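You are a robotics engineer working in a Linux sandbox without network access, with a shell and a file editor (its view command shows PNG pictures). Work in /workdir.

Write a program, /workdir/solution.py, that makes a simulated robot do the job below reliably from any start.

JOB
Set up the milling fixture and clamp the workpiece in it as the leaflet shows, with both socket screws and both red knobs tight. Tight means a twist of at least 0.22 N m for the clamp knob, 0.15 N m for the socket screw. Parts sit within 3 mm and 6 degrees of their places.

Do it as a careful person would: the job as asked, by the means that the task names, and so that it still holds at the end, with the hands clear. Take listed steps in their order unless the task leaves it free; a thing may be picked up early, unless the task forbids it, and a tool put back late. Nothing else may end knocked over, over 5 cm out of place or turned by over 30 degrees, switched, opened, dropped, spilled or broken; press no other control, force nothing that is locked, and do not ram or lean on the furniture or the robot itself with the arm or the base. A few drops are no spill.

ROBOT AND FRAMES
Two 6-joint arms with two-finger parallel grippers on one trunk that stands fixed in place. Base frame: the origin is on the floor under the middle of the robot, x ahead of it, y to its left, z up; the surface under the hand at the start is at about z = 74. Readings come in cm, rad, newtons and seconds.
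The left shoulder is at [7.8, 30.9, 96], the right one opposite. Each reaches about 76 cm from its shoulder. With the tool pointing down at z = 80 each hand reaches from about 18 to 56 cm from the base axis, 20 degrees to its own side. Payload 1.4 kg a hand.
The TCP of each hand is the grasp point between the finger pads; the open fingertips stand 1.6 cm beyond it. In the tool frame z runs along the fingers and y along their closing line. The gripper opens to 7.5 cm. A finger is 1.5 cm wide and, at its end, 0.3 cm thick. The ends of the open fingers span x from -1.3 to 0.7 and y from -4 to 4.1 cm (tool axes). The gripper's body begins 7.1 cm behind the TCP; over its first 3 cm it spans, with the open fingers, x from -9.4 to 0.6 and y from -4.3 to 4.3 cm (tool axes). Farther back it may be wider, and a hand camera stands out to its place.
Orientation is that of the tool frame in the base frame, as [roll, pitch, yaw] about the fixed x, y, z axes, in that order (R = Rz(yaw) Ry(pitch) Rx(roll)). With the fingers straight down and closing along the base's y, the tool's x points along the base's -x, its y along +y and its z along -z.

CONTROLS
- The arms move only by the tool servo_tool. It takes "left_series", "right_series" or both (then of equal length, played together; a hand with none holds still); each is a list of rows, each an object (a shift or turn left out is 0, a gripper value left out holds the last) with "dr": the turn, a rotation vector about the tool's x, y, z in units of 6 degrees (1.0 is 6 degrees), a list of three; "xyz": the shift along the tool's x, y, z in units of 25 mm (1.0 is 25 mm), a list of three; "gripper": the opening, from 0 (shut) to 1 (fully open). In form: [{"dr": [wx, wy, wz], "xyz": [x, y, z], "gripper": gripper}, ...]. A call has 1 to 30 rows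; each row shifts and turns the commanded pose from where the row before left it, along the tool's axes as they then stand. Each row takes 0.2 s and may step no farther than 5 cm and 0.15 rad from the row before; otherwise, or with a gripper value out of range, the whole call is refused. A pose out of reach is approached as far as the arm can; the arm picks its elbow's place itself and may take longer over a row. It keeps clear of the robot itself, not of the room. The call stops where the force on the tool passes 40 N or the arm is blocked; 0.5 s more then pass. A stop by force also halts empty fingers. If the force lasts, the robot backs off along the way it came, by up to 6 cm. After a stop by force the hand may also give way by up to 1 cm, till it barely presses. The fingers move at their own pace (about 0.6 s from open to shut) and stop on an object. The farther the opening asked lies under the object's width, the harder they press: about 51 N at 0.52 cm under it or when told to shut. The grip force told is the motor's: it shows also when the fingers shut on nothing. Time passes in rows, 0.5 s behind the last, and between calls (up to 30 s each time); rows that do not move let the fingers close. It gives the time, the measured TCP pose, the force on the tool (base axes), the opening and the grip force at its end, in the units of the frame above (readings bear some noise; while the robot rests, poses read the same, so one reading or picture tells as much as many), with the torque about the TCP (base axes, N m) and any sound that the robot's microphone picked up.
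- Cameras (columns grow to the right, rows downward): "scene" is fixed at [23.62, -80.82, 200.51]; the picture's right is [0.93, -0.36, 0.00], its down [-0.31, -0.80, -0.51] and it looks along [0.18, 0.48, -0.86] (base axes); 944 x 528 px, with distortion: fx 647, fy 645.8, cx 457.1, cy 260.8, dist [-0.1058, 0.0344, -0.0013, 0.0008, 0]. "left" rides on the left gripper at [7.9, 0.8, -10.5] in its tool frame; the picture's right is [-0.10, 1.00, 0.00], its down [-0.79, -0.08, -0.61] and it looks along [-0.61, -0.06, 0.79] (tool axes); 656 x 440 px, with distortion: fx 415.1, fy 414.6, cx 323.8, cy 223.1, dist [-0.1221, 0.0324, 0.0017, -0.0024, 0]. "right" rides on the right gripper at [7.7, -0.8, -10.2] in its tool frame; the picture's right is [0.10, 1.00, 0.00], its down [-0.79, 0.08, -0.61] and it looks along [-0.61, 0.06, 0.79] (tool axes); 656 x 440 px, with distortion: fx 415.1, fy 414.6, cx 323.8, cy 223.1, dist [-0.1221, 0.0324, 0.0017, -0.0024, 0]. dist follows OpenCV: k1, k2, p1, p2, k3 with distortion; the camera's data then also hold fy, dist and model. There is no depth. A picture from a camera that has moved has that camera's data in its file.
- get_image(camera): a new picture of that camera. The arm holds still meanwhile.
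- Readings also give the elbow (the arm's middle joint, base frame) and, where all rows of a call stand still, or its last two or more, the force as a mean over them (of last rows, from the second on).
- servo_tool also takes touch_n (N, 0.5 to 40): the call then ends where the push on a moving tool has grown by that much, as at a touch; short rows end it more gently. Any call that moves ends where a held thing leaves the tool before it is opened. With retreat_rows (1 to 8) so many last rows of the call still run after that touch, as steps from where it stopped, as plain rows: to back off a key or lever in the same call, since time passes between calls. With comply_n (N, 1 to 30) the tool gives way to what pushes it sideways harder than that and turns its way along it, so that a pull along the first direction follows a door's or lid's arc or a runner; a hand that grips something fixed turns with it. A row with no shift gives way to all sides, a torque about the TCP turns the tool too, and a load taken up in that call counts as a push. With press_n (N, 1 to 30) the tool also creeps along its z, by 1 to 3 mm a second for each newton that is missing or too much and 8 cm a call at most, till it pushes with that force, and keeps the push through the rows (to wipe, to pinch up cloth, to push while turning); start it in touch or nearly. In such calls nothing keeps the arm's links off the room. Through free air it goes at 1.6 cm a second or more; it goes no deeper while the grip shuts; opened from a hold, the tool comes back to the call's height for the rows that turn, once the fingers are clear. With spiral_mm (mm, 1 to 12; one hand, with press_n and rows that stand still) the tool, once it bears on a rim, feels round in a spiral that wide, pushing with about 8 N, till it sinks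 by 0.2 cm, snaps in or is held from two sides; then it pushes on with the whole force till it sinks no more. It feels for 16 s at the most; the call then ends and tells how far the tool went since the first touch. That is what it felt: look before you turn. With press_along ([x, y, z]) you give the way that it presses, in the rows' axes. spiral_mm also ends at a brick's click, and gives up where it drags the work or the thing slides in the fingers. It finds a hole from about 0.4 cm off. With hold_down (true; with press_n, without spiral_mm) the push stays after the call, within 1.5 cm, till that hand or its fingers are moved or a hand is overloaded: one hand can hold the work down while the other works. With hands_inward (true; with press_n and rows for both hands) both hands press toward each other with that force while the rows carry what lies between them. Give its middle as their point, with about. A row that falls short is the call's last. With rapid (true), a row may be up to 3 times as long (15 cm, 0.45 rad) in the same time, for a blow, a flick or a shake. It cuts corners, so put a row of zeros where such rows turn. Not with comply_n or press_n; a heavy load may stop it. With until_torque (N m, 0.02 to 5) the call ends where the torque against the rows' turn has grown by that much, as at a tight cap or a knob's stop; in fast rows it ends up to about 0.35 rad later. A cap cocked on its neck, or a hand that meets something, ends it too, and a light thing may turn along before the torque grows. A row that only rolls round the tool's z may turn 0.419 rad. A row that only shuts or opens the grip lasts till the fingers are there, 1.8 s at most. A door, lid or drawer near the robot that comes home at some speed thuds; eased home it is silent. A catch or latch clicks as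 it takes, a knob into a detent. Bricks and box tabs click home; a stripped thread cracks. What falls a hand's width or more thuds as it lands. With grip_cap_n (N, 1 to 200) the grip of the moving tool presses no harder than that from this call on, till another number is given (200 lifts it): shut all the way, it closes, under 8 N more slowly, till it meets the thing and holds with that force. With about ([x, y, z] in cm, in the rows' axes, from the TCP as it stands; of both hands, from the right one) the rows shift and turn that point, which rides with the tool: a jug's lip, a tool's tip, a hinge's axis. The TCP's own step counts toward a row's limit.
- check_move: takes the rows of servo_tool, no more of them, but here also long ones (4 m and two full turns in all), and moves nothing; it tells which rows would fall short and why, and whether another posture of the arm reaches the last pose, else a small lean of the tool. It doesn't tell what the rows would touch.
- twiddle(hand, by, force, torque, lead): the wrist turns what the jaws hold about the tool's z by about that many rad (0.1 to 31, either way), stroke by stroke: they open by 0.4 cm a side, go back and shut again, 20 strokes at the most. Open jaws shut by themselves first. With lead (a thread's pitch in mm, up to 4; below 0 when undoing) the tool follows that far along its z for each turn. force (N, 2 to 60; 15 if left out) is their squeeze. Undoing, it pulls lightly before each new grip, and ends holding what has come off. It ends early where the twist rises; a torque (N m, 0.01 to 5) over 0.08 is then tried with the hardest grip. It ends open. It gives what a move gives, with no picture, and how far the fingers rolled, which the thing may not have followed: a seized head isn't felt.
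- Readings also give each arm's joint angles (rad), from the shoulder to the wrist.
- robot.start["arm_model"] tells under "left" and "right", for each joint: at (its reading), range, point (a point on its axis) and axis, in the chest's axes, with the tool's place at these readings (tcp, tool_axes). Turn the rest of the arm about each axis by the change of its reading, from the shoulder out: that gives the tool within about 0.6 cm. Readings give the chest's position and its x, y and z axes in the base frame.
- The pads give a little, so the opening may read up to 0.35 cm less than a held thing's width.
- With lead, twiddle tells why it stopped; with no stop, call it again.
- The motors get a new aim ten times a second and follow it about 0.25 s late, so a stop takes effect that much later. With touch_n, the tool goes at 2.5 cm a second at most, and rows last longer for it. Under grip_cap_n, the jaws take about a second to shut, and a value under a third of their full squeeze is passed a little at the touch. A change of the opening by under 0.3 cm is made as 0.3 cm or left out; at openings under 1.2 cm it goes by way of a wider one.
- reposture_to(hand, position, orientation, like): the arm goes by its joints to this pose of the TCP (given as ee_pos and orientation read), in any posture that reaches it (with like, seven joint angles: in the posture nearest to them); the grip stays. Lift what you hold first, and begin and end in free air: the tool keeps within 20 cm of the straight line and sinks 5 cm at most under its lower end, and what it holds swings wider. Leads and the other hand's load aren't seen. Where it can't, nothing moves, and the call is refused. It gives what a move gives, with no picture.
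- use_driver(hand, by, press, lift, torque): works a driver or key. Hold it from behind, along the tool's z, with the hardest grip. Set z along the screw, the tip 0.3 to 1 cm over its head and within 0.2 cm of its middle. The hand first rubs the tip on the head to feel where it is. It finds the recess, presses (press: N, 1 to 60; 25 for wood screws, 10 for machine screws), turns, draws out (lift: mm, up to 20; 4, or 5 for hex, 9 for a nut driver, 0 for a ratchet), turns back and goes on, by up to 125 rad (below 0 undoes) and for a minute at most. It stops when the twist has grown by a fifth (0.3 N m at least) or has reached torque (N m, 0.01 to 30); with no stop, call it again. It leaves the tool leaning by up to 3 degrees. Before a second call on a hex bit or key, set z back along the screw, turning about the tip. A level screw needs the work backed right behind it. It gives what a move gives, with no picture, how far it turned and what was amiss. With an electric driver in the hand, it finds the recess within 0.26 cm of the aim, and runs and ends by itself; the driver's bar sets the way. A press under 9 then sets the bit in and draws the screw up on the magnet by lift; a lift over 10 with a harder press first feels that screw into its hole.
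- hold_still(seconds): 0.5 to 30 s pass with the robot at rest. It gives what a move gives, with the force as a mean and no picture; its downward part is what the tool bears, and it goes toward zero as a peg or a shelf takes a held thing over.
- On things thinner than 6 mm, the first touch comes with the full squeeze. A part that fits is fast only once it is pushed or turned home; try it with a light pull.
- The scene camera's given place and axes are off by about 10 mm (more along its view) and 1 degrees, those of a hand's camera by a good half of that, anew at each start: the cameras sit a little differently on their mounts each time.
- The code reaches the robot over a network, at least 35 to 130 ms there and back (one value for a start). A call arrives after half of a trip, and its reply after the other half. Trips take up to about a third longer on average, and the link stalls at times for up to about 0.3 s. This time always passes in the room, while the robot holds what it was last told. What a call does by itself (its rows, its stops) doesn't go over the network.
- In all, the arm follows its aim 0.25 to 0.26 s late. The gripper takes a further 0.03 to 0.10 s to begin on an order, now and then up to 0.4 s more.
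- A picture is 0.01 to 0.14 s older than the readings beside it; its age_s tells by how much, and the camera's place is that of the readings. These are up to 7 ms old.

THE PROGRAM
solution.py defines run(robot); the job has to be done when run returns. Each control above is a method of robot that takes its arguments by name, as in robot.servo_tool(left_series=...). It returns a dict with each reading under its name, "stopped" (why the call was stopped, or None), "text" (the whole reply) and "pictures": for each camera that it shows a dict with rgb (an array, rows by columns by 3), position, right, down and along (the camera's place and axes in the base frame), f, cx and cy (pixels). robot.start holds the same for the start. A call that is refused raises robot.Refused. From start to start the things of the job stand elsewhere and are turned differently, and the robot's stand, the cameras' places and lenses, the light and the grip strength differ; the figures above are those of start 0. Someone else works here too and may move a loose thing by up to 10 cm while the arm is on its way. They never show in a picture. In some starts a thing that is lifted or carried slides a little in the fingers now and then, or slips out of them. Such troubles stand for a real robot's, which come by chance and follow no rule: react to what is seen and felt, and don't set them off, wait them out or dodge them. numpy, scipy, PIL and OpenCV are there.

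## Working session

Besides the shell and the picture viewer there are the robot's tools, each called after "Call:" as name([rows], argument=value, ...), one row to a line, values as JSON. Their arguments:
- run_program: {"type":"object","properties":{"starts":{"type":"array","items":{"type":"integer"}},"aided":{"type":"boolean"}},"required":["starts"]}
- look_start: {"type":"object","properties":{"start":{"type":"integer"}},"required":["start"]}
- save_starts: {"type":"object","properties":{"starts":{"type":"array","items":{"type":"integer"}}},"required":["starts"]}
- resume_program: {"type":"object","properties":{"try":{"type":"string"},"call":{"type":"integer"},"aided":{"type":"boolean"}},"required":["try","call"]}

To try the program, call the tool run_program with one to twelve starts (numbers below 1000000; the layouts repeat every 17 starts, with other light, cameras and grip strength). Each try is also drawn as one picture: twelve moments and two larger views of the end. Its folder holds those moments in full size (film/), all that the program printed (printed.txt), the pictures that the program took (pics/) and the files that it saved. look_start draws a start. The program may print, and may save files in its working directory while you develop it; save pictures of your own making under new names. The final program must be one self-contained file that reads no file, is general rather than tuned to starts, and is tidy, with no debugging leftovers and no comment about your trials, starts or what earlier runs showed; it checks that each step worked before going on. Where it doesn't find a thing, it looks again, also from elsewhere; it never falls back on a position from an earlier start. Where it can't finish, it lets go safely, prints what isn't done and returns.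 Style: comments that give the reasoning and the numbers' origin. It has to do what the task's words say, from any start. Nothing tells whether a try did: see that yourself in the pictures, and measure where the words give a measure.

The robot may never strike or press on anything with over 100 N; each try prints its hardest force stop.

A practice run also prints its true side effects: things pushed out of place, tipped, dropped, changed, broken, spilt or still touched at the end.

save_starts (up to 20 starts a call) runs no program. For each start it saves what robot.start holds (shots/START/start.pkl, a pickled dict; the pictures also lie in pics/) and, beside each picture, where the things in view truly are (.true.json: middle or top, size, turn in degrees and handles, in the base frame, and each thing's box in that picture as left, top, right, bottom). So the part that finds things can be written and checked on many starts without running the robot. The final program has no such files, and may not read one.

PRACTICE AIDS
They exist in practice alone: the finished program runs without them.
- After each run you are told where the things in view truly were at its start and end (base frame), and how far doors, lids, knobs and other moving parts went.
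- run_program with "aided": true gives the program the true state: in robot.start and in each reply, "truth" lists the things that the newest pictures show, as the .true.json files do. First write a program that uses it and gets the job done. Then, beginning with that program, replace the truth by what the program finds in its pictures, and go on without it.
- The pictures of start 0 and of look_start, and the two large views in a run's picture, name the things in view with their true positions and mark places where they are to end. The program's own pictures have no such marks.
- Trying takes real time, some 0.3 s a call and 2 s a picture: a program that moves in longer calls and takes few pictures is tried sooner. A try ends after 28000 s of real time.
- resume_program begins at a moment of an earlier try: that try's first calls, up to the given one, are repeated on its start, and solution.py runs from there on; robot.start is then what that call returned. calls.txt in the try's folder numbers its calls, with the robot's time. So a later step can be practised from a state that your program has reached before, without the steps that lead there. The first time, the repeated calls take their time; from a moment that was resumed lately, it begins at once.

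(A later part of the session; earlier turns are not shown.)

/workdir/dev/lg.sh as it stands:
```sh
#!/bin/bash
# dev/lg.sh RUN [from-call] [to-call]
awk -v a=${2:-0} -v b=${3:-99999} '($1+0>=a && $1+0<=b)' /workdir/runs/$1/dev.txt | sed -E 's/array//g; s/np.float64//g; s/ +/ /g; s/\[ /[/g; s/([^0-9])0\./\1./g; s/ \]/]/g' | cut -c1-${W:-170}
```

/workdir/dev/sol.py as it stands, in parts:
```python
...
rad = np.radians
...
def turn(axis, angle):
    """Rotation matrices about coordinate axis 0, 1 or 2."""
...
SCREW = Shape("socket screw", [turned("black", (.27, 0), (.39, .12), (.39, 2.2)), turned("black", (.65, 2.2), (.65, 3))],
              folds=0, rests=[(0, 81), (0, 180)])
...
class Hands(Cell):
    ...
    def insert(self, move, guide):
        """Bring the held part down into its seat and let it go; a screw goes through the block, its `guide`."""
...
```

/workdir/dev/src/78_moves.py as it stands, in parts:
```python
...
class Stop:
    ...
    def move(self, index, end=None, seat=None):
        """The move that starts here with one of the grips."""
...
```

Call:
run_program(starts=[55,56,57,58,59,60,61,62,63], aided=true)

```text
start 55: the program ran to its end; ended at 2526 s after 1349 calls; force stops 0; side effects: none; picture: runs/041_start55/film.png
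truly, at the start (base frame, cm): rest button middle [61.3, 13.2, 75.2], turned 100.0 degrees; rest button middle [24.0, 21.3, 75.2], turned 17.0 degrees; shoulder pin middle [33.3, 5.3, 75.9], turned 175.0 degrees; shoulder pin middle [52.3, 21.8, 75.9], turned -83.0 degrees; heel post middle [29.3, 5.6, 76.1], turned 91.0 degrees; heel post middle [24.0, 4.1, 76.1], turned -130.0 degrees; tooling ball middle [26.4, 0.5, 76.1], turned 107.0 degrees; aluminum workpiece middle [51.4, 12.2, 74.9], turned -47.0 degrees; strap clamp middle [26.7, -8.2, 74.6], turned -78.0 degrees; thick washer middle [58.9, -23.0, 74.4], turned -52.0 degrees; strap clamp middle [37.0, -62.4, 74.6], turned 28.0 degrees; thick washer middle [42.5, -39.0, 74.4], turned 105.0 degrees; setting block middle [44.0, -29.3, 74.8], turned 10.0 degrees; clamp knob middle [30.2, -47.4, 75.2], turned 160.0 degrees; clamp knob middle [27.7, -23.8, 75.2], turned 19.0 degrees; socket screw middle [46.0, -53.1, 74.5], turned -29.0 degrees
truly, at the end (base frame, cm): shoulder pin middle [43.2, -6.2, 76.7], turned 158.0 degrees; shoulder pin middle [40.2, -13.8, 76.7], turned -128.0 degrees; heel post middle [41.7, -20.8, 76.9], turned -175.0 degrees; tooling ball middle [48.3, -15.8, 76.9], turned 31.0 degrees; aluminum workpiece middle [41.7, -10.0, 78.1], turned -90.0 degrees; strap clamp middle [41.6, -18.0, 79.6], turned -90.0 degrees; thick washer middle [41.7, -17.7, 80.6], turned -67.0 degrees; strap clamp middle [41.7, -2.0, 79.6], turned 90.0 degrees; thick washer middle [41.7, -2.2, 80.6], turned 104.0 degrees; setting block middle [48.2, -5.4, 76.8], turned 89.0 degrees; clamp knob middle [41.7, -2.2, 82.2], turned -86.0 degrees; clamp knob middle [41.7, -17.8, 82.2], turned -27.0 degrees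; socket screw middle [48.3, -3.6, 76.9], turned 116.0 degrees; socket screw middle [48.3, -7.2, 76.9], turned -164.0 degrees
The fixture is set up and the workpiece is clamped.

start 56: the program ran to its end; ended at 3248 s after 1738 calls; force stops 1, the hardest at 40 N; side effects: none; picture: runs/041_start56/film.png
truly, at the start (base frame, cm): rest button middle [31.7, 6.7, 75.2], turned 179.0 degrees; rest button middle [31.4, -19.8, 75.2], turned 24.0 degrees; shoulder pin middle [30.1, 2.6, 75.9], turned -107.0 degrees; shoulder pin middle [39.3, 36.7, 75.9], turned -80.0 degrees; heel post middle [46.4, 13.0, 76.1], turned 105.0 degrees; heel post middle [33.3, 11.6, 76.1], turned 69.0 degrees; tooling ball middle [58.9, -3.9, 76.1], turned 54.0 degrees; aluminum workpiece middle [54.6, 17.2, 74.9], turned -116.0 degrees; strap clamp middle [61.5, -31.5, 74.6], turned -46.0 degrees; strap clamp middle [39.6, -26.6, 74.6], turned -83.0 degrees; thick washer middle [28.3, -30.7, 74.4], turned 7.0 degrees; setting block middle [29.4, -41.1, 74.8], turned 98.0 degrees; clamp knob middle [41.9, -48.2, 75.2], turned 105.0 degrees; clamp knob middle [39.5, -35.5, 75.2], turned 40.0 degrees; socket screw middle [29.2, -11.1, 74.5], turned 175.0 degrees; socket screw middle [59.0, -17.6, 74.5], turned -158.0 degrees
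truly, at the end (base frame, cm): shoulder pin middle [43.2, -1.2, 76.7], turned 177.0 degrees; shoulder pin middle [40.2, -8.8, 76.8], turned 161.0 degrees; heel post middle [41.7, -15.8, 76.9], turned -95.0 degrees; heel post middle [41.7, 5.8, 76.9], turned 69.0 degrees; tooling ball middle [48.3, -10.8, 76.9], turned 55.0 degrees; aluminum workpiece middle [41.7, -5.0, 78.1], turned 90.0 degrees; strap clamp middle [41.7, -13.1, 79.6], turned -90.0 degrees; thick washer middle [41.7, 2.7, 80.6], turned -145.0 degrees; strap clamp middle [41.7, 3.1, 79.6], turned 90.0 degrees; thick washer middle [41.7, -12.8, 80.6], turned -54.0 degrees; setting block middle [48.2, -0.3, 76.8], turned -90.0 degrees; clamp knob middle [41.7, 2.8, 82.2], turned -156.0 degrees; clamp knob middle [41.7, -12.8, 82.2], turned -25.0 degrees; socket screw middle [48.3, 1.4, 76.9], turned 38.0 degrees; socket screw middle [48.3, -2.2, 76.9], turned -114.0 degrees; yellow hex key middle [49.9, -36.6, 79.5], turned -15.0 degrees
The fixture is set up and the workpiece is clamped.

start 57: the program ran to its end; ended at 2211 s after 1326 calls; force stops 0; side effects: fixture screw is still touched; picture: runs/041_start57/film.png
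truly, at the start (base frame, cm): rest button middle [52.3, 26.7, 75.2], turned -98.0 degrees; rest button middle [34.6, 35.2, 75.2], turned -111.0 degrees; shoulder pin middle [58.7, 26.7, 75.9], turned 33.0 degrees; shoulder pin middle [40.2, -0.6, 75.9], turned -42.0 degrees; heel post middle [63.6, 5.0, 74.8], turned 85.0 degrees; heel post middle [57.4, 36.3, 76.1], turned 25.0 degrees; tooling ball middle [36.7, 29.4, 76.1], turned 116.0 degrees; aluminum workpiece middle [67.6, 14.1, 74.9], turned 172.0 degrees; strap clamp middle [40.7, -44.0, 74.6], turned -12.0 degrees; thick washer middle [42.5, -23.3, 74.4], turned 142.0 degrees; strap clamp middle [34.6, -10.9, 74.6], turned 76.0 degrees; thick washer middle [49.5, -46.2, 74.4], turned -63.0 degrees; setting block middle [72.4, -33.7, 74.8], turned 35.0 degrees; clamp knob middle [42.1, -10.7, 75.2], turned -9.0 degrees; clamp knob middle [39.1, -30.9, 75.2], turned 108.0 degrees; socket screw middle [49.9, -23.9, 74.5], turned -88.0 degrees
truly, at the end (base frame, cm): rest button middle [52.3, 26.7, 75.2], turned -98.0 degrees; rest button middle [34.6, 35.2, 75.2], turned -111.0 degrees; shoulder pin middle [58.7, 26.7, 75.9], turned 33.0 degrees; shoulder pin middle [40.2, -0.6, 75.9], turned -42.0 degrees; heel post middle [63.6, 5.0, 74.8], turned 85.0 degrees; heel post middle [57.4, 36.3, 76.1], turned 25.0 degrees; tooling ball middle [36.7, 29.4, 76.1], turned 116.0 degrees; aluminum workpiece middle [67.6, 14.1, 74.9], turned 172.0 degrees; strap clamp middle [40.7, -44.0, 74.6], turned -12.0 degrees; thick washer middle [42.5, -23.3, 74.4], turned 142.0 degrees; strap clamp middle [34.6, -10.9, 74.6], turned 76.0 degrees; thick washer middle [49.5, -46.2, 74.4], turned -63.0 degrees; setting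 block middle [58.1, -0.4, 76.8], turned -99.0 degrees; clamp knob middle [42.1, -10.7, 75.2], turned -9.0 degrees; clamp knob middle [39.1, -30.9, 75.2], turned 108.0 degrees; socket screw middle [58.3, 1.4, 76.9], turned -135.0 degrees
TypeError("can't multiply sequence by non-int of type 'numpy.bool'")

start 58: the program ran to its end; ended at 2711 s after 1480 calls; force stops 0; side effects: none; picture: runs/041_start58/film.png
truly, at the start (base frame, cm): rest button middle [51.4, 29.3, 75.2], turned 86.0 degrees; rest button middle [59.6, 22.4, 75.2], turned 135.0 degrees; shoulder pin middle [33.3, 5.7, 75.9], turned -114.0 degrees; shoulder pin middle [32.1, 30.7, 75.9], turned -14.0 degrees; heel post middle [50.5, 24.7, 76.1], turned -106.0 degrees; heel post middle [38.0, 6.3, 76.1], turned -26.0 degrees; tooling ball middle [30.6, 22.5, 76.1], turned 44.0 degrees; aluminum workpiece middle [63.8, 13.6, 74.9], turned 54.0 degrees; strap clamp middle [34.8, -23.9, 74.6], turned 159.0 degrees; thick washer middle [45.2, -32.1, 74.4], turned -47.0 degrees; strap clamp middle [33.1, -32.7, 74.6], turned 0.0 degrees; thick washer middle [50.0, -53.5, 74.4], turned -105.0 degrees; setting block middle [36.5, -8.7, 74.8], turned 105.0 degrees; clamp knob middle [37.9, -42.2, 75.2], turned -172.0 degrees; clamp knob middle [39.1, -56.1, 75.2], turned 78.0 degrees; socket screw middle [47.9, -39.1, 74.5], turned 121.0 degrees
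truly, at the end (base frame, cm): shoulder pin middle [48.2, -6.2, 76.7], turned -143.0 degrees; heel post middle [46.7, -20.8, 76.9], turned -17.0 degrees; tooling ball middle [53.3, -15.8, 76.9], turned 0.0 degrees; aluminum workpiece middle [46.7, -10.0, 78.1], turned -90.0 degrees; strap clamp middle [46.6, -18.1, 79.6], turned -90.0 degrees; thick washer middle [46.7, -2.2, 80.6], turned 44.0 degrees; strap clamp middle [46.7, -2.0, 79.6], turned 90.0 degrees; thick washer middle [46.7, -17.8, 80.6], turned -77.0 degrees; setting block middle [53.4, -5.4, 76.8], turned 92.0 degrees; clamp knob middle [46.7, -17.8, 82.2], turned 155.0 degrees; clamp knob middle [46.7, -2.2, 82.2], turned 161.0 degrees; socket screw middle [53.3, -7.2, 76.9], turned -78.0 degrees; socket screw middle [53.3, -3.6, 76.9], turned 104.0 degrees; yellow hex key middle [56.3, -43.5, 79.5], turned 5.0 degrees
The fixture is set up and the workpiece is clamped.

start 59: the program ran to its end; ended at 584 s after 325 calls; force stops 0; side effects: fixture screw is still touched; picture: runs/041_start59/film.png
truly, at the start (base frame, cm): rest button middle [65.7, 5.4, 75.2], turned -114.0 degrees; rest button middle [66.8, 0.8, 75.2], turned 175.0 degrees; shoulder pin middle [32.9, -8.3, 75.9], turned 162.0 degrees; shoulder pin middle [30.7, 6.9, 75.9], turned -138.0 degrees; heel post middle [43.4, 1.3, 76.1], turned 155.0 degrees; heel post middle [57.8, 25.3, 76.1], turned 129.0 degrees; tooling ball middle [37.3, -6.5, 76.1], turned -36.0 degrees; aluminum workpiece middle [53.5, 16.4, 74.9], turned -64.0 degrees; strap clamp middle [35.5, -43.4, 74.6], turned 48.0 degrees; thick washer middle [55.5, -65.4, 74.4], turned -26.0 degrees; strap clamp middle [65.6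, -28.4, 74.6], turned -110.0 degrees; thick washer middle [33.7, -35.4, 74.4], turned -56.0 degrees; setting block middle [47.0, -37.1, 74.8], turned 58.0 degrees; clamp knob middle [39.1, -31.3, 75.2], turned 174.0 degrees; clamp knob middle [37.5, -63.5, 75.2], turned 82.0 degrees; socket screw middle [30.3, -30.8, 74.5], turned -149.0 degrees
truly, at the end (base frame, cm): rest button middle [65.7, 5.4, 75.2], turned -114.0 degrees; rest button middle [66.8, 0.8, 75.2], turned 175.0 degrees; shoulder pin middle [32.9, -8.3, 75.9], turned 162.0 degrees; shoulder pin middle [30.7, 6.9, 75.9], turned -138.0 degrees; heel post middle [43.4, 1.3, 76.1], turned 155.0 degrees; heel post middle [57.8, 25.3, 76.1], turned 129.0 degrees; tooling ball middle [37.3, -6.5, 76.1], turned -36.0 degrees; aluminum workpiece middle [53.5, 16.4, 74.9], turned -64.0 degrees; strap clamp middle [35.5, -43.4, 74.6], turned 48.0 degrees; thick washer middle [55.5, -65.4, 74.4], turned -26.0 degrees; strap clamp middle [65.6, -28.4, 74.6], turned -110.0 degrees; thick washer middle [33.7, -35.4, 74.4], turned -56.0 degrees; setting block middle [52.4, -10.3, 76.8], turned 65.0 degrees; clamp knob middle [39.1, -31.3, 75.2], turned 174.0 degrees; clamp knob middle [37.5, -63.5, 75.2], turned 82.0 degrees; socket screw middle [53.3, -8.6, 77.4], turned 165.0 degrees
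TypeError("can't multiply sequence by non-int of type 'numpy.bool'")

start 60: the program ran to its end; ended at 3175 s after 1845 calls; force stops 0; side effects: none; picture: runs/041_start60/film.png
truly, at the start (base frame, cm): rest button middle [44.1, 15.7, 75.2], turned -60.0 degrees; rest button middle [36.7, 0.1, 75.2], turned -71.0 degrees; shoulder pin middle [55.7, 22.1, 75.9], turned 135.0 degrees; shoulder pin middle [61.6, 10.7, 75.9], turned -131.0 degrees; heel post middle [36.9, 24.0, 76.1], turned 145.0 degrees; heel post middle [35.3, 30.4, 76.1], turned 138.0 degrees; tooling ball middle [35.8, 34.4, 76.1], turned -30.0 degrees; aluminum workpiece middle [66.5, 20.6, 74.9], turned 119.0 degrees; strap clamp middle [42.7, -20.5, 74.6], turned 158.0 degrees; thick washer middle [68.7, -11.8, 74.4], turned -102.0 degrees; strap clamp middle [38.2, 6.6, 74.6], turned -154.0 degrees; thick washer middle [49.3, -32.6, 74.4], turned -120.0 degrees; setting block middle [51.8, -20.1, 74.8], turned 166.0 degrees; clamp knob middle [36.4, -50.3, 75.2], turned 159.0 degrees; clamp knob middle [42.4, -11.6, 75.2], turned 87.0 degrees; socket screw middle [55.6, -53.5, 74.5], turned -103.0 degrees
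truly, at the end (base frame, cm): shoulder pin middle [53.2, 3.8, 76.7], turned 105.0 degrees; heel post middle [51.7, 10.8, 76.9], turned 129.0 degrees; tooling ball middle [58.3, -5.8, 76.9], turned -135.0 degrees; aluminum workpiece middle [51.7, 0.0, 78.1], turned 90.0 degrees; strap clamp middle [51.6, -8.0, 79.6], turned -90.0 degrees; thick washer middle [51.6, -7.8, 80.6], turned -88.0 degrees; strap clamp middle [51.7, 8.0, 79.6], turned 90.0 degrees; thick washer middle [51.7, 7.8, 80.6], turned -31.0 degrees; setting block middle [58.3, 4.7, 76.8], turned 88.0 degrees; clamp knob middle [51.7, -7.8, 82.2], turned -152.0 degrees; clamp knob middle [51.7, 7.8, 82.2], turned 80.0 degrees; socket screw middle [58.3, 6.4, 76.9], turned 49.0 degrees; socket screw middle [58.3, 2.8, 76.9], turned 134.0 degrees; plug block middle [45.0, 30.0, 75.0], turned -90.0 degrees
The fixture is set up and the workpiece is clamped.

start 61: the program ran to its end; ended at 2893 s after 1585 calls; force stops 2, the hardest at 40 N; side effects: none; picture: runs/041_start61/film.png
truly, at the start (base frame, cm): rest button middle [38.0, 21.2, 75.9], turned 88.0 degrees; rest button middle [59.8, -3.4, 75.2], turned 57.0 degrees; shoulder pin middle [37.5, 38.7, 75.9], turned -43.0 degrees; shoulder pin middle [29.5, 30.7, 75.9], turned -140.0 degrees; heel post middle [40.1, 43.8, 76.1], turned -101.0 degrees; heel post middle [62.4, 13.1, 76.1], turned 163.0 degrees; tooling ball middle [32.5, -2.7, 76.1], turned 100.0 degrees; aluminum workpiece middle [63.7, 27.1, 74.9], turned 124.0 degrees; strap clamp middle [38.1, -33.1, 74.6], turned -174.0 degrees; thick washer middle [33.3, -24.2, 74.4], turned 122.0 degrees; strap clamp middle [31.1, -12.6, 74.6],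 turned -105.0 degrees; thick washer middle [42.2, -26.2, 74.4], turned -21.0 degrees; setting block middle [38.6, -47.3, 74.8], turned 154.0 degrees; clamp knob middle [44.6, -56.8, 75.2], turned -172.0 degrees; clamp knob middle [60.6, -20.6, 75.2], turned 158.0 degrees; socket screw middle [35.9, -12.0, 74.5], turned 165.0 degrees
truly, at the end (base frame, cm): shoulder pin middle [48.2, -1.2, 76.7], turned -43.0 degrees; heel post middle [46.7, 5.8, 76.9], turned 94.0 degrees; heel post middle [46.7, -15.8, 76.9], turned 162.0 degrees; tooling ball middle [53.3, -10.8, 76.9], turned 40.0 degrees; aluminum workpiece middle [46.7, -5.0, 78.1], turned 90.0 degrees; strap clamp middle [46.7, -13.1, 79.6], turned -91.0 degrees; thick washer middle [46.7, -12.9, 80.6], turned -149.0 degrees; strap clamp middle [46.8, 3.0, 79.6], turned 90.0 degrees; thick washer middle [46.8, 2.8, 80.6], turned -36.0 degrees; setting block middle [53.3, -0.3, 76.8], turned 90.0 degrees; clamp knob middle [46.7, 2.8, 82.2], turned -92.0 degrees; clamp knob middle [46.7, -12.8, 82.2], turned 92.0 degrees; socket screw middle [53.3, 1.4, 76.9], turned -166.0 degrees; socket screw middle [53.3, -2.2, 76.9], turned -92.0 degrees; yellow hex key middle [51.9, -42.9, 79.5], turned -20.0 degrees
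The fixture is set up and the workpiece is clamped.

start 62: the program ran to its end; ended at 3058 s after 1702 calls; force stops 1, the hardest at 40 N; side effects: none; picture: runs/041_start62/film.png
truly, at the start (base frame, cm): rest button middle [52.2, 49.7, 75.2], turned -152.0 degrees; rest button middle [29.8, 37.1, 75.2], turned 149.0 degrees; shoulder pin middle [46.2, 27.9, 76.7], turned -120.0 degrees; shoulder pin middle [47.9, 54.4, 75.9], turned 139.0 degrees; heel post middle [32.7, 7.2, 76.1], turned -118.0 degrees; heel post middle [55.7, 41.0, 76.1], turned -139.0 degrees; tooling ball middle [34.1, 11.7, 76.1], turned 87.0 degrees; aluminum workpiece middle [54.9, 31.5, 74.9], turned 93.0 degrees; strap clamp middle [37.4, -42.7, 74.6], turned -67.0 degrees; thick washer middle [36.5, -29.4, 74.4], turned 83.0 degrees; strap clamp middle [33.0, -2.1, 74.6], turned 0.0 degrees; thick washer middle [33.2, -33.9, 74.4], turned -126.0 degrees; setting block middle [61.5, 10.5, 74.8], turned 37.0 degrees; clamp knob middle [41.3, -14.5, 75.2], turned -65.0 degrees; clamp knob middle [47.8, -35.3, 75.2], turned 16.0 degrees; socket screw middle [64.8, -13.9, 74.5], turned -86.0 degrees
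truly, at the end (base frame, cm): shoulder pin middle [48.2, 8.8, 76.7], turned 112.0 degrees; aluminum workpiece middle [46.7, 5.0, 78.1], turned -90.0 degrees; thick washer middle [46.7, 12.8, 80.6], turned -172.0 degrees; strap clamp middle [46.7, 12.9, 79.6], turned 90.0 degrees; setting block middle [53.2, 9.7, 76.8], turned 90.0 degrees; clamp knob middle [46.7, 12.8, 82.2], turned -83.0 degrees; socket screw middle [53.3, 7.8, 76.9], turned -6.0 degrees; socket screw middle [53.3, 11.4, 76.9], turned 99.0 degrees; plug block middle [41.5, 32.8, 75.0], turned -96.0 degrees
The fixture is set up and the workpiece is clamped.

start 63: the program ran to its end; ended at 3852 s after 2093 calls; force stops 2, the hardest at 40 N; side effects: none; picture: runs/041_start63/film.png
truly, at the start (base frame, cm): rest button middle [37.7, 4.6, 75.2], turned 160.0 degrees; rest button middle [52.5, 7.6, 74.8], turned -33.0 degrees; shoulder pin middle [35.8, 8.0, 75.9], turned -180.0 degrees; shoulder pin middle [43.1, -10.4, 75.9], turned -14.0 degrees; heel post middle [52.9, 11.4, 76.1], turned 94.0 degrees; heel post middle [37.4, 24.8, 76.1], turned 36.0 degrees; tooling ball middle [62.9, 17.5, 76.1], turned -143.0 degrees; aluminum workpiece middle [78.4, 12.0, 74.9], turned 80.0 degrees; strap clamp middle [39.9, -42.3, 74.6], turned 20.0 degrees; thick washer middle [48.3, -53.7, 74.4], turned 51.0 degrees; strap clamp middle [55.3, -54.5, 74.6], turned 79.0 degrees; thick washer middle [37.3, -6.3, 74.4], turned -15.0 degrees; setting block middle [46.7, -31.7, 74.8], turned -35.0 degrees; clamp knob middle [48.0, -38.7, 75.2], turned 44.0 degrees; clamp knob middle [68.0, -23.5, 75.2], turned 145.0 degrees; socket screw middle [56.2, -28.6, 74.5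], turned 83.0 degrees
truly, at the end (base frame, cm): rest button middle [50.2, -6.2, 76.0], turned 116.0 degrees; shoulder pin middle [50.2, -13.8, 76.7], turned 150.0 degrees; heel post middle [51.7, 0.8, 76.9], turned 18.0 degrees; heel post middle [51.7, -20.8, 76.9], turned 34.0 degrees; tooling ball middle [58.3, -15.8, 76.9], turned 173.0 degrees; aluminum workpiece middle [51.7, -10.0, 78.1], turned 89.0 degrees; strap clamp middle [51.7, -2.0, 79.6], turned 89.0 degrees; thick washer middle [51.7, -17.8, 80.6], turned 93.0 degrees; strap clamp middle [51.7, -18.0, 79.6], turned -90.0 degrees; thick washer middle [51.7, -2.2, 80.6], turned -1.0 degrees; setting block middle [58.2, -5.4, 76.8], turned -90.0 degrees; clamp knob middle [51.7, -2.2, 82.2], turned 92.0 degrees; clamp knob middle [51.7, -17.8, 82.2], turned 92.0 degrees; socket screw middle [58.3, -3.6, 76.9], turned 179.0 degrees; socket screw middle [58.3, -7.2, 76.9], turned 168.0 degrees
The fixture is set up and the workpiece is clamped.
```

```bash
cd /workdir; tail -n 22 runs/041_start59/dev.txt | cut -c1-170; grep -E 'TROUBLE|STOPPED|REFUSED' runs/041_*/dev.txt | cut -c10-150
```

```text
         ~^^
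  File "solution.py", line 2855, in <lambda>
    robot=Rec(robot); return guarded(robot,lambda:_run(robot))
                                                  ~~~~^^^^^^^
  File "solution.py", line 2757, in run
    job.stand_clear()
    ~~~~~~~~~~~~~~~^^
  File "solution.py", line 2738, in stand_clear
    self.put_aside(arm)
    ~~~~~~~~~~~~~~^^^^^
  File "solution.py", line 2400, in put_aside
    for _, move.end in landings(self, move)[:100:10]:
                       ~~~~~~~~^^^^^^^^^^^^
  File "solution.py", line 2864, in g
    try: return f(*a,**k)
                ~^^^^^^^^
  File "solution.py", line 1948, in landings
    rests = shape.rests + [turn(1, rad(105))] * (shape is SCREW and move.start[2, 2] < -.9)
                          ~~~~~~~~~~~~~~~~~~~~^~~~~~~~~~~~~~~~~~~~~~~~~~~~~~~~~~~~~~~~~~~~~
TypeError: can't multiply sequence by non-int of type 'numpy.bool'

99999 CPU 85 rss 366 route:12/62 send:1/164 viewpoints:1/9 match_holes:1/47 solve:1/5 find_leaflet:3/1 LOG:1/46 survey:38/1 checkpoint:0/4 sources:1/50 fetch:0/45 plan:14
start55/dev.txt:1167   2156 TROUBLE the clamp knob won't go in
start56/dev.txt: 497    861     STOPPED stopped in row 1 (left hand): the force on the tool passed its limit at 40 N (the readings are from a
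start56/dev.txt: 882   1627 TROUBLE the rest button won't go in
start56/dev.txt:1113   2035 TROUBLE the heel post won't go in
start57/dev.txt: 507    848     STOPPED stopped in row 7 (right hand): the held thing left the tool; the commanded pose is now the measured o
start57/dev.txt: 507    848 TROUBLE the setting block slipped out of the fingers
start57/dev.txt: 692   1173     STOPPED stopped in row 1 (right hand): the held thing left the tool; the commanded pose is now the measured o
start57/dev.txt: 692   1173 TROUBLE the socket screw slipped out of the fingers
start57/dev.txt: 985   1691     STOPPED stopped in row 10 (left hand): the held thing left the tool; the commanded pose is now the measured o
start57/dev.txt: 999   1714     STOPPED stopped in row 9 (left hand): the held thing left the tool; the commanded pose is now the measured on
start57/dev.txt:1012   1734     STOPPED stopped in row 8 (left hand): the held thing left the tool; the commanded pose is now the measured on
start57/dev.txt:1039   1778     STOPPED stopped in row 9 (left hand): the held thing left the tool; the commanded pose is now the measured on
start57/dev.txt:1168   1949 TROUBLE the socket screw doesn't catch its thread
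start57/dev.txt:1325   2210 TROUBLE the socket screw won't go in
start58/dev.txt: 361    631     STOPPED stopped in row 1 (right hand): the held thing left the tool; the commanded pose is now the measured o
start58/dev.txt: 403    711     STOPPED stopped in row 3 (right hand): the held thing left the tool; the commanded pose is now the measured o
start58/dev.txt: 422    739     STOPPED stopped in row 6 (right hand): the held thing left the tool; the commanded pose is now the measured o
start58/dev.txt: 442    768     STOPPED stopped in row 5 (right hand): the held thing left the tool; the commanded pose is now the measured o
start58/dev.txt: 457    791     STOPPED stopped in row 5 (right hand): the held thing left the tool; the commanded pose is now the measured o
start58/dev.txt: 472    817     STOPPED stopped in row 7 (right hand): the held thing left the tool; the commanded pose is now the measured o
start58/dev.txt: 488    842     STOPPED stopped in row 5 (right hand): the held thing left the tool; the commanded pose is now the measured o
start58/dev.txt: 608   1087     STOPPED stopped in row 8 (right hand): the held thing left the tool; the commanded pose is now the measured o
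start58/dev.txt: 785   1394     STOPPED stopped in row 8 (right hand): the arm was blocked; the commanded pose is now the measured one
start58/dev.txt:1017   1806     STOPPED stopped in row 7 (right hand): the held thing left the tool; the commanded pose is now the measured o
start58/dev.txt:1017   1806 TROUBLE the strap clamp slipped out of the fingers
start59/dev.txt: 323    581 TROUBLE the hand doesn't settle over its aim
start60/dev.txt: 559    990     STOPPED stopped in row 8 (left hand): the held thing left the tool; the commanded pose is now the measured on
start60/dev.txt: 573   1010     STOPPED stopped in row 3 (left hand): the held thing left the tool; the commanded pose is now the measured on
start60/dev.txt: 587   1030     STOPPED stopped in row 3 (left hand): the held thing left the tool; the commanded pose is now the measured on
start60/dev.txt: 605   1055     STOPPED stopped in row 3 (left hand): the held thing left the tool; the commanded pose is now the measured on
start60/dev.txt: 630   1096     STOPPED stopped in row 3 (left hand): the held thing left the tool; the commanded pose is now the measured on
start60/dev.txt:1239   2077     STOPPED stopped in row 14 (left hand): the arm was blocked; the commanded pose is now the measured one
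start60/dev.txt:1240   2078 TROUBLE travel stopped
start61/dev.txt: 365    646     STOPPED stopped in row 9 (left hand): the force on the tool passed its limit at 40 N (the readings are from a
start61/dev.txt: 392    700     STOPPED stopped in row 2 (left hand): the force on the tool passed its limit at 40 N (the readings are from a
start61/dev.txt: 432    771     STOPPED stopped in row 5 (left hand): the held thing left the tool; the commanded pose is now the measured on
start61/dev.txt: 450    797     STOPPED stopped in row 7 (left hand): the held thing left the tool; the commanded pose is now the measured on
start61/dev.txt: 465    824     STOPPED stopped in row 7 (left hand): the held thing left the tool; the commanded pose is now the measured on
start61/dev.txt: 480    851     STOPPED stopped in row 9 (left hand): the held thing left the tool; the commanded pose is now the measured on
start61/dev.txt: 494    875     STOPPED stopped in row 9 (left hand): the held thing left the tool; the commanded pose is now the measured on
start61/dev.txt: 515    909     STOPPED stopped in row 7 (left hand): the held thing left the tool; the commanded pose is now the measured on
start61/dev.txt: 685   1224     STOPPED stopped in row 4 (left hand): the held thing left the tool; the commanded pose is now the measured on
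start61/dev.txt: 994   1768     STOPPED stopped in row 19 (left hand): the arm was blocked (hand on something outside); the commanded pose is
start61/dev.txt: 995   1769 TROUBLE travel stopped
start62/dev.txt: 303    534     STOPPED stopped in row 7 (left hand): the held thing left the tool; the commanded pose is now the measured on
start62/dev.txt: 303    534 TROUBLE the socket screw slipped out of the fingers
start62/dev.txt: 465    811     STOPPED stopped in row 1 (left hand): the force on the tool passed its limit at 40 N (the readings are from a
start62/dev.txt: 533    942     STOPPED stopped in row 6 (left hand): the held thing left the tool; the commanded pose is now the measured on
start62/dev.txt: 723   1277     STOPPED stopped in row 4 (left hand): the held thing left the tool; the commanded pose is now the measured on
start62/dev.txt: 866   1513 TROUBLE the shoulder pin won't go in
start62/dev.txt:1161   2006     STOPPED stopped in row 7 (left hand): the held thing left the tool; the commanded pose is now the measured on
start62/dev.txt:1161   2006 TROUBLE the strap clamp slipped out of the fingers
start63/dev.txt: 689   1303     STOPPED stopped in row 3 (left hand): the force on the tool passed its limit at 40 N (the readings are from a
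start63/dev.txt: 711   1337     STOPPED stopped in row 4 (left hand): the force on the tool passed its limit at 40 N (the readings are from a
start63/dev.txt: 736   1377     STOPPED stopped in row 5 (left hand): the held thing left the tool; the commanded pose is now the measured on
start63/dev.txt: 737   1377     STOPPED stopped in row 1 (left hand): the held thing left the tool; the commanded pose is now the measured on
start63/dev.txt: 979   1796     STOPPED stopped in row 5 (right hand): the held thing left the tool; the commanded pose is now the measured o
```

```bash
cd /workdir; cat dev/src/20_arm.py
```

```text
# --------------------------------------------------------------------------- moving an arm
# All poses are in the plate's frame: origin on its top, midway between the two studs.

TABLE = -2.                 # the plate's top lies 2 cm over the table
FULL_OPENING = 7.5
# Friction keeps a joint behind its command (rad), the more the farther the arm hangs out.
DRAG = np.array([6.5, 9, 4, 20, 18, 15]) * 1e-3
DRAG_PER_LEVER = np.array([0, 47, 50, 40, 0, 0]) * 1e-3
SAG_PER_LEVER = np.array([0, 13, 0, 0, 0, 0]) * 1e-3
STIFFNESS = np.array([90, 90, 13])      # N m / rad, of the three pitch joints
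# A link stays behind the motor that pushes it: by its gear's play and by a share of the command's lead.
PLAY = np.array([2.3, 0, 0, 0, .7, 0]) * 1e-3
GIVE = np.array([.13, .055, .017, .042, .11, .09])
EASE = np.array([0, .35, .35, .35, .3, .3])                 # how far across its dead band a resting joint is eased
MOST_TRIM = np.array([20, 20, 20, 35, 30, 30]) * 1e-3
LEAST_STEP = np.array([2.5, 5, 5, 1.5, 1.5, 5]) * 1e-3      # smaller steps aren't worth a try


class Arm:
    """One arm: what it was told, what it reads, and where its hand truly is.

    Joint angles are true ones, unless they are called readings or aims.
    """

    def __init__(self, robot, side):
        start = robot.start
        self.robot, self.side = robot, side
        self.chain = Chain(start["arm_model"][side], np.round(start["chest position"], 1))
        self.out = np.sign(self.chain.base[1])          # +1 on the left, -1 on the right
        # The calibration refines these four; the task gives the table's height as 74 cm.
        self.stand = pose([0, 0, TABLE - 74])
        self.zero, self.flex = np.zeros(6), np.zeros(6)
        self.shift = np.zeros(3)                        # what a close picture showed the calibration to miss here
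        self.note(start)
        self.given_eye = self.eye = inv(self.chain.tool(self.reading)) @ camera_pose(start["pictures"][side])
        self.aim = self.goal = self.reading
        self.way = np.zeros(6)                          # the direction each joint last went
        self.trim = np.zeros((2, 6))                    # what the friction model misses here, down and up
        self.unchecked = np.inf                         # rows since the robot's command was last known exactly
        self.held = self.grasp = self.width = None      # the part in the hand, its pose there, its width
        self.failures = []                              # tool poses at which something went wrong
        self.table = None                               # the table's colour in this hand's pictures

    def note(self, reply):
        get = lambda name: reply[f"{self.side}_{name}"]
        R = Rotation.from_euler("xyz", get("orientation")).as_matrix()
        self.reading = self.chain.angles(pose(get("ee_pos"), R))
        self.opening, self.squeeze = get("opening"), get("grasp_force")
        self.force, self.torque = np.array(get("ft_force")), np.array(get("wrist_torque"))
        self.posture = get("joint angles")

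    def links(self):
        lead = self.aim - self.reading
        return self.reading - GIVE * lead - PLAY * np.tanh(lead / .0015)

    def true(self, links):
        return links + self.zero + self.flex * self.chain.levers(links)

    @property
    def q(self):
        return self.true(self.links())

    @property
    def goal(self):
        """Where the last motion was meant to end; kept as readings, to outlast a calibration."""
        return self.true(self.goal_links)

    @goal.setter
    def goal(self, q):
        self.goal_links = q - self.zero - self.flex * self.chain.levers(q - self.zero)

    def tool(self, q=None):
        return shifted(self.stand @ self.chain.tool(self.q if q is None else q), self.shift)

    def angles(self, T):
        return self.chain.angles(inv(self.stand) @ shifted(T, -self.shift))

    def part(self):
        return self.tool() @ self.grasp

    def slack(self, q):
        return self.chain.slack(q - self.zero - self.flex * self.chain.levers(q))

    def command(self, q, way):
        """The aim that brings the joints to q when they arrive in the directions `way`."""
        lever = self.chain.levers(q - self.zero)
        drag = (DRAG + DRAG_PER_LEVER * abs(lever)) * (1 + GIVE) + PLAY
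        aim = q - self.zero - (self.flex + SAG_PER_LEVER) * lever + way * drag + np.where(way > 0, *self.trim[::-1])
        if self.held:
            middle = apply(self.chain.tool(q) @ self.grasp, [self.held.shape.middle])
            out = lambda X: norm((X - self.chain.base)[..., :2])
            aim[..., 1:4] -= (out(middle) - out(self.chain.joints(q)[..., :3, :])) * self.held.shape.grams * 1e-4 / STIFFNESS
        return aim

    def send(self, aims, pace=4.5, opening=None, **options):
        """Run the aims as servo rows of `pace` cm at most; tells whether a stop ended them."""
        path = [self.aim]
        for aim in np.clip(aims, self.chain.low + .005, self.chain.high - .005):
            for count in itertools.count(1):
                steps = np.linspace(path[-1], aim, count + 1)
                T = self.chain.tool(steps)
                step = gap(T[1:], T[:-1])
                if norm(step[:, :3]).max() < pace and norm(step[:, 3:]).max() < .14:
                    break
            path += list(steps[1:])
        T = self.chain.tool(np.array(path))
        rows = [{"xyz": (d[:3, 3] / 2.5).tolist(), "dr": (rotvec(d[:3, :3]) / rad(6)).tolist()}
                for d in inv(T[:-1]) @ T[1:]]
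        if opening is not None:
            rows[0]["gripper"] = float(np.clip(opening / FULL_OPENING, 0, 1))
        self.unchecked += len(rows)
        for first in range(0, len(rows), 30):
            reply = self.robot.servo_tool(**{self.side + "_series": rows[first:first + 30]}, **options)
            self.note(reply)
            self.aim = path[min(first + 30, len(rows))]
            if reply["stopped"] or "out of reach" in reply["text"] or abs(self.aim - self.reading).max() > .3:
                # The robot has put its command about where the tool is.
                self.aim, self.unchecked = self.reading, np.inf
                self.goal, self.way = self.q, np.zeros(6)
                self.check_hold("left the tool" in reply["text"])
                return True
            self.check_hold()
        return False

    def check_hold(self, gone=False):
        """Shut fingers that have lost their part close farther."""
        if self.held and (gone or self.opening < self.width - .6):
            raise Dropped(f"the {self.held.shape.name} slipped out of the fingers")

    def resync(self):
        """In free air, make the robot's command equal to the one tracked here; row by row they drift apart."""
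        if self.unchecked > 150:
            T = self.chain.tool(self.aim)
            try:
                self.note(self.robot.reposture_to(
                    hand=self.side, position=T[:3, 3].tolist(), like=self.posture,
                    orientation=Rotation.from_matrix(T[:3, :3]).as_euler("xyz").tolist()))
                self.unchecked = 0
            except self.robot.Refused:
                pass

    def follow(self, path, **options):
        """Go through joint angles, each aim ahead of its joint by that joint's friction."""
        aims = []
        for q in path:
            way = np.where(abs(q - self.goal) > 1e-3, np.sign(q - self.goal), self.way)
            if (way != self.way).any():
                aims.append(self.command(self.goal, way))
            aims.append(self.command(q, way))
            self.goal, self.way = q, way
        return self.send(aims, **options)

    def line(self, T, step=1.):
        """Joint angles along the straight way from the present goal to the pose T."""
        start = self.tool(self.goal)
        whole = gap(T, start)
        count = int(max(norm(whole[:3]) / step, norm(whole[3:]) / .1)) + 1
        return self.angles(np.array([nudged(start, whole * k / count) for k in range(1, count + 1)]))

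    def step(self, change, rows=1, learn=True):
        """Move some joints a little from where they are. The others are eased, or they would creep on."""
        moving = abs(change) > LEAST_STEP
        self.way = np.where(moving, np.sign(change), self.way)
        ramp = np.linspace(self.q, self.q + change, rows + 1)[np.r_[rows == 1:rows + 1, rows, rows]]
        eased = np.where(EASE, (1 - EASE) * self.command(self.q, self.way) + EASE * self.command(self.q, -self.way), self.aim)
        before = self.reading
        stopped = self.send(np.where(moving, self.command(ramp, self.way), eased))
        if learn and not stopped:
            stuck = (self.reading - before) * self.way < .2 * abs(change)
            short = np.clip((self.aim - self.command(self.q, self.way)) * self.way, np.where(stuck, .004, -.012), .012) * self.way * moving
            self.trim[(self.way > 0).astype(int), np.arange(6)] += short * np.where(short * self.way > 0, .9, .5)
            self.trim = self.trim.clip(-MOST_TRIM, MOST_TRIM)
        self.goal = self.q
        return stopped

    def slide(self, T, **options):
        """Go slowly and straight to a pose nearby."""
        change = self.angles(T) - self.q
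        return self.step(change, int(norm(gap(T, self.tool())[:3]) / .45) + 1, **options)

    def speeds(self, point, q=None):
        """How a point that rides with the hand moves, and how the hand turns, with each joint."""
        return self.chain.jacobian(self.q if q is None else q, apply(inv(self.stand), [point])[0])

    def poise(self, T, point, height, within=.05, yaw=.03):
        """Hover so that the shoulder alone would bring a point of the hand down to where T has it.

        One joint's arc is exact, however much it sticks and slips. The wrist, which takes the
        finest steps, aims that arc; the large joints help only where it would tilt the hand
        by over 1.5 degrees. The aim is to be `within` cm, the heading within `yaw` rad.
        """
        J = self.speeds(point, self.angles(T))
        for lean in rad([0, 2, 4, 6]):      # leaning forward makes up for some missing reach
            target = self.angles(about(point, rot(-lean * J[3:, 1])) @ T)
            if self.slack(target) > .015:
                break
        else:
            raise NoWay("the arm doesn't reach that far")
        T = self.tool(target)
        own = apply(inv(T), [point])
        rise = np.eye(6)[1] / J[2, 1]
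        weights = np.array([1, 1, 1, .4, .4, within / yaw])
        wrist = [1, 3, 4, 5]
        for attempt in range(16):
            landed, over = self.q, apply(self.tool(), own)[0, 2] - point[2]
            for _ in range(3):
                landed = landed - rise * (apply(self.tool(landed), own)[0, 2] - point[2])
            miss = np.r_[apply(self.tool(landed), own)[0] - point, gap(self.tool(landed), T)[3:]]
            change = np.zeros(6)
            change[wrist] = np.linalg.lstsq(weights[:, None] * J[:, wrist], -weights * miss, rcond=None)[0]
            ease = 1 + max(attempt - 4, 0) * .15
            DEV['poise'] = (attempt, miss[:2].round(2), (miss[3:] * 57).round(1), round(over, 2))
            if norm((miss + J @ change)[3:]) > .026 * ease or over > height + 1:
                change = (target + rise * (height + .2) - self.q) * .9
            elif norm(miss[:2]) > within * ease or abs(miss[5]) > yaw * ease:
                change[1] = 0
                change *= .85
                if over + J[2] @ change < height / 2:
                    change = rise * (height - over - J[2] @ change)
            else:
                return
            if self.step(change):
                raise Trouble("the hand met something on its way")
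        if norm(miss[:2]) > within + .4:
            raise Trouble("the hand doesn't settle over its aim")

    def lower(self, point, z):
        """Bring a point that rides with the hand down to the height z, by the shoulder alone."""
        self.step(np.eye(6)[1] * (z - point[2]) / self.speeds(point)[2, 1], int(abs(z - point[2]) / .3) + 1, False)

    def wiggle(self, size):
        """Swing the two soft wrist joints once round a circle of `size` rad, and come back."""
        aim, angle = self.aim, np.arange(1, 11) * np.pi / 4
        aims = np.tile(aim - self.way * DRAG * [0, 0, 0, 1, 1, 0], (10, 1))
        aims[:, 3:5] += size * np.c_[np.cos(angle), 1.3 * np.sin(angle)]
        return self.send(np.vstack([aims, aim, aim]))

    def grip(self, opening, force=200):
        """Move the fingers to an opening (cm), pressing with `force` N at most."""
        reply = self.robot.servo_tool(
            **{self.side + "_series": [{"gripper": float(np.clip(opening / FULL_OPENING, 0, 1))}]},
            grip_cap_n=force)
        self.note(reply)
        return self.opening

    def look(self):
        """A picture, once the soft joints have come to rest: it is older than its readings."""
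        self.note(self.robot.hold_still(seconds=.9))
        shot = self.robot.get_image(camera=self.side)["pictures"][self.side]
        self.reading = self.chain.angles(camera_pose(shot) @ inv(self.given_eye))
        return View(self, shot)
```

```bash
cd /workdir; python3 - <<'E'
import sys; sys.path.insert(0,'dev'); from ed import *
sub('78_moves.py',"rests = shape.rests + [turn(1, rad(105))] * (shape is SCREW and move.start[2, 2] < -.9)","rests = shape.rests + ([turn(1, rad(105))] if shape is SCREW and move.start[2, 2] < -.9 else [])")
E
W=150 dev/lg.sh 041_start57 880 1330 | grep -v "poise" | cut -c1-150
```

```text
 883 1519 stroke 3.4 o 1.15 [.01 .01]
 894 1538 stroke 3.6 o 1.15 [-.02 .02]
 910 1564 stroke 3.9 o 1.15 [.02 .06]
 921 1584 stroke 4.1 o 1.20 [.16 .08]
 932 1602 stroke 4.4 o 1.20 [.15 .12]
 944 1622 stroke 4.6 o 1.20 [.08 .11]
 956 1643 stroke 4.9 o 1.19 [.11 .19]
 967 1662 stroke 5.1 o 1.20 [.09 .14]
 985 1691 STOPPED stopped in row 10 (left hand): the held thing left the tool; the commanded pose is now the measured one
 985 1691 stroke 5.3 o .00 [.11]
 999 1714 STOPPED stopped in row 9 (left hand): the held thing left the tool; the commanded pose is now the measured one
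 999 1714 stroke 5.3 o .00 []
1012 1734 STOPPED stopped in row 8 (left hand): the held thing left the tool; the commanded pose is now the measured one
1012 1734 stroke 5.4 o .00 [-.16]
1027 1758 stroke 5.6 o 1.20 [.03 .26]
1039 1778 STOPPED stopped in row 9 (left hand): the held thing left the tool; the commanded pose is now the measured one
1039 1778 stroke 5.8 o .00 [.04]
1051 1798 stroke 6.0 o 1.19 [.02 .21]
1054 1803 == ck 1054 turn
1054 1803 sweep socket screw left 66 lean 42
1168 1949 TROUBLE the socket screw doesn't catch its thread
1196 2003 survey screw:.63[12.6 2.7]
1201 2025 sight socket screw right cost 20.3 r1 lean 42 q [.55 .55 .24] off [-.33 -.36 .07] ERR[5.67 -4.09 -2.23] y-135 t0 #44
1207 2036 grip miss [.48 -.03 .25] opening 2.88
1213 2048 hand .22 [-.07 -. -.4] reg 0 .00 [. . .] at ERR[-11.92 -38.47 -1.12] y-135 t0 #45
1215 2052 laid [.22 .27 .25 . -.02 .01]
1224 2068 sight socket screw right cost 7.7 r0 lean 33 q [.78 .78 .27] off [.48 -.35 .12] ERR[-10.9 -38.49 -2.2] y-135 t0 #46
1234 2082 grip miss [-.01 -.05 .03] opening 1.15
1240 2095 hand .00 [. . .] reg 12 .33 [. . .] at [-.23 .03 1.76] ERR[-.22 -3.57 3.96] y-135 t0 #47
1245 2101 hand .00 [. . .] reg 8 .16 [. . .] at [.6 .27 1.94] ERR[.54 -3.34 4.14] y-135 t0 #48
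1251 2110 probe [.02 .12 1.83] [-3. -1.3 2.4] S[-. 3.6 -.6]t0 B[-.2 . -.]y-9t0
1252 2112 stair 0 [.02 .14 1.84] [-3.8 -1.1 3.8] S[-. 3.6 -.6]t0 B[-.2 . -.]y-9t0
1253 2113 stair 0 [.03 .16 1.84] [-2.3 -1.3 3.3] S[-. 3.6 -.6]t0 B[-.2 . -.]y-9t0
1256 2117 hand .00 [. . .] reg 5 .14 [. . .] at [.05 .26 2.16] ERR[.05 -3.33 4.36] y-135 t0 #49
1261 2124 probe [-.02 .11 1.56] [-3.4 -.9 3.3] S[-. 3.6 -.6]t0 B[-.2 . -.]y-9t0
1262 2126 stair 0 [-.01 .1 1.56] [-3.5 -1. 2.2] S[-. 3.6 -.6]t0 B[-.2 . -.]y-9t0
1263 2128 stair 0 [-.01 .11 1.56] [-2.2 -.8 3.2] S[-. 3.6 -.6]t0 B[-.2 . -.]y-9t0
1266 2131 hand .00 [. . .] reg 16 .40 [. . .] at [-.16 -.09 1.52] ERR[-.14 -3.68 3.72] y-135 t0 #50
1268 2135 probe [.27 -.07 1.61] [-4.4 -.8 1.7] S[-. 3.6 -.6]t0 B[-.2 . -.]y-9t0
1270 2138 stair 1 [.06 -.11 1.6] [-3.4 .8 2.3] S[-. 3.6 -.6]t0 B[-.2 . -.]y-9t0
1272 2141 stair 1 [-. -.24 1.59] [-3.8 -1. 3.] S[-. 3.6 -.6]t0 B[-.2 . -.]y-9t0
1275 2144 hand .00 [. . .] reg 9 .22 [. . .] at [.06 -.36 1.86] ERR[.07 -3.92 4.06] y-135 t0 #51
1285 2156 hand .00 [. . .] reg 9 .20 [. . .] at [.66 .45 2.04] ERR[.61 -3.16 4.24] y-135 t0 #52
1296 2171 probe [.16 .43 1.6] [-2.2 -.7 2.3] S[-. 3.6 -.6]t0 B[-.2 . -.]y-9t0
1306 2184 stair 9 [.04 .46 1.62] [-5.2 -1.3 4.1] S[-. 3.6 -.6]t0 B[-.2 . -.]y-9t0
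1313 2193 stair 6 [.06 .49 1.65] [-1.7 .1 3.6] S[-. 3.6 -.6]t0 B[-.2 . -.]y-9t0
1317 2197 hand .00 [. . .] reg 12 .32 [. . .] at [.32 .34 1.75] ERR[.28 -3.21 3.95] y-135 t0 #53
1320 2202 probe [-.25 -.3 1.56] [-3. -.8 2.1] S[-. 3.6 -.6]t0 B[-.2 . -.]y-9t0
1323 2206 stair 2 [-.05 -.29 1.56] [-1.2 . 4.] S[-. 3.6 -.6]t0 B[-.2 . -.]y-9t0
1324 2208 stair 0 [-.04 -.28 1.57] [-.9 .3 3.2] S[-. 3.6 -.6]t0 B[-.2 . -.]y-9t0
1325 2210 TROUBLE the socket screw won't go in
1326 2211 == ck 1326 end
1326 2211 y: f()
```

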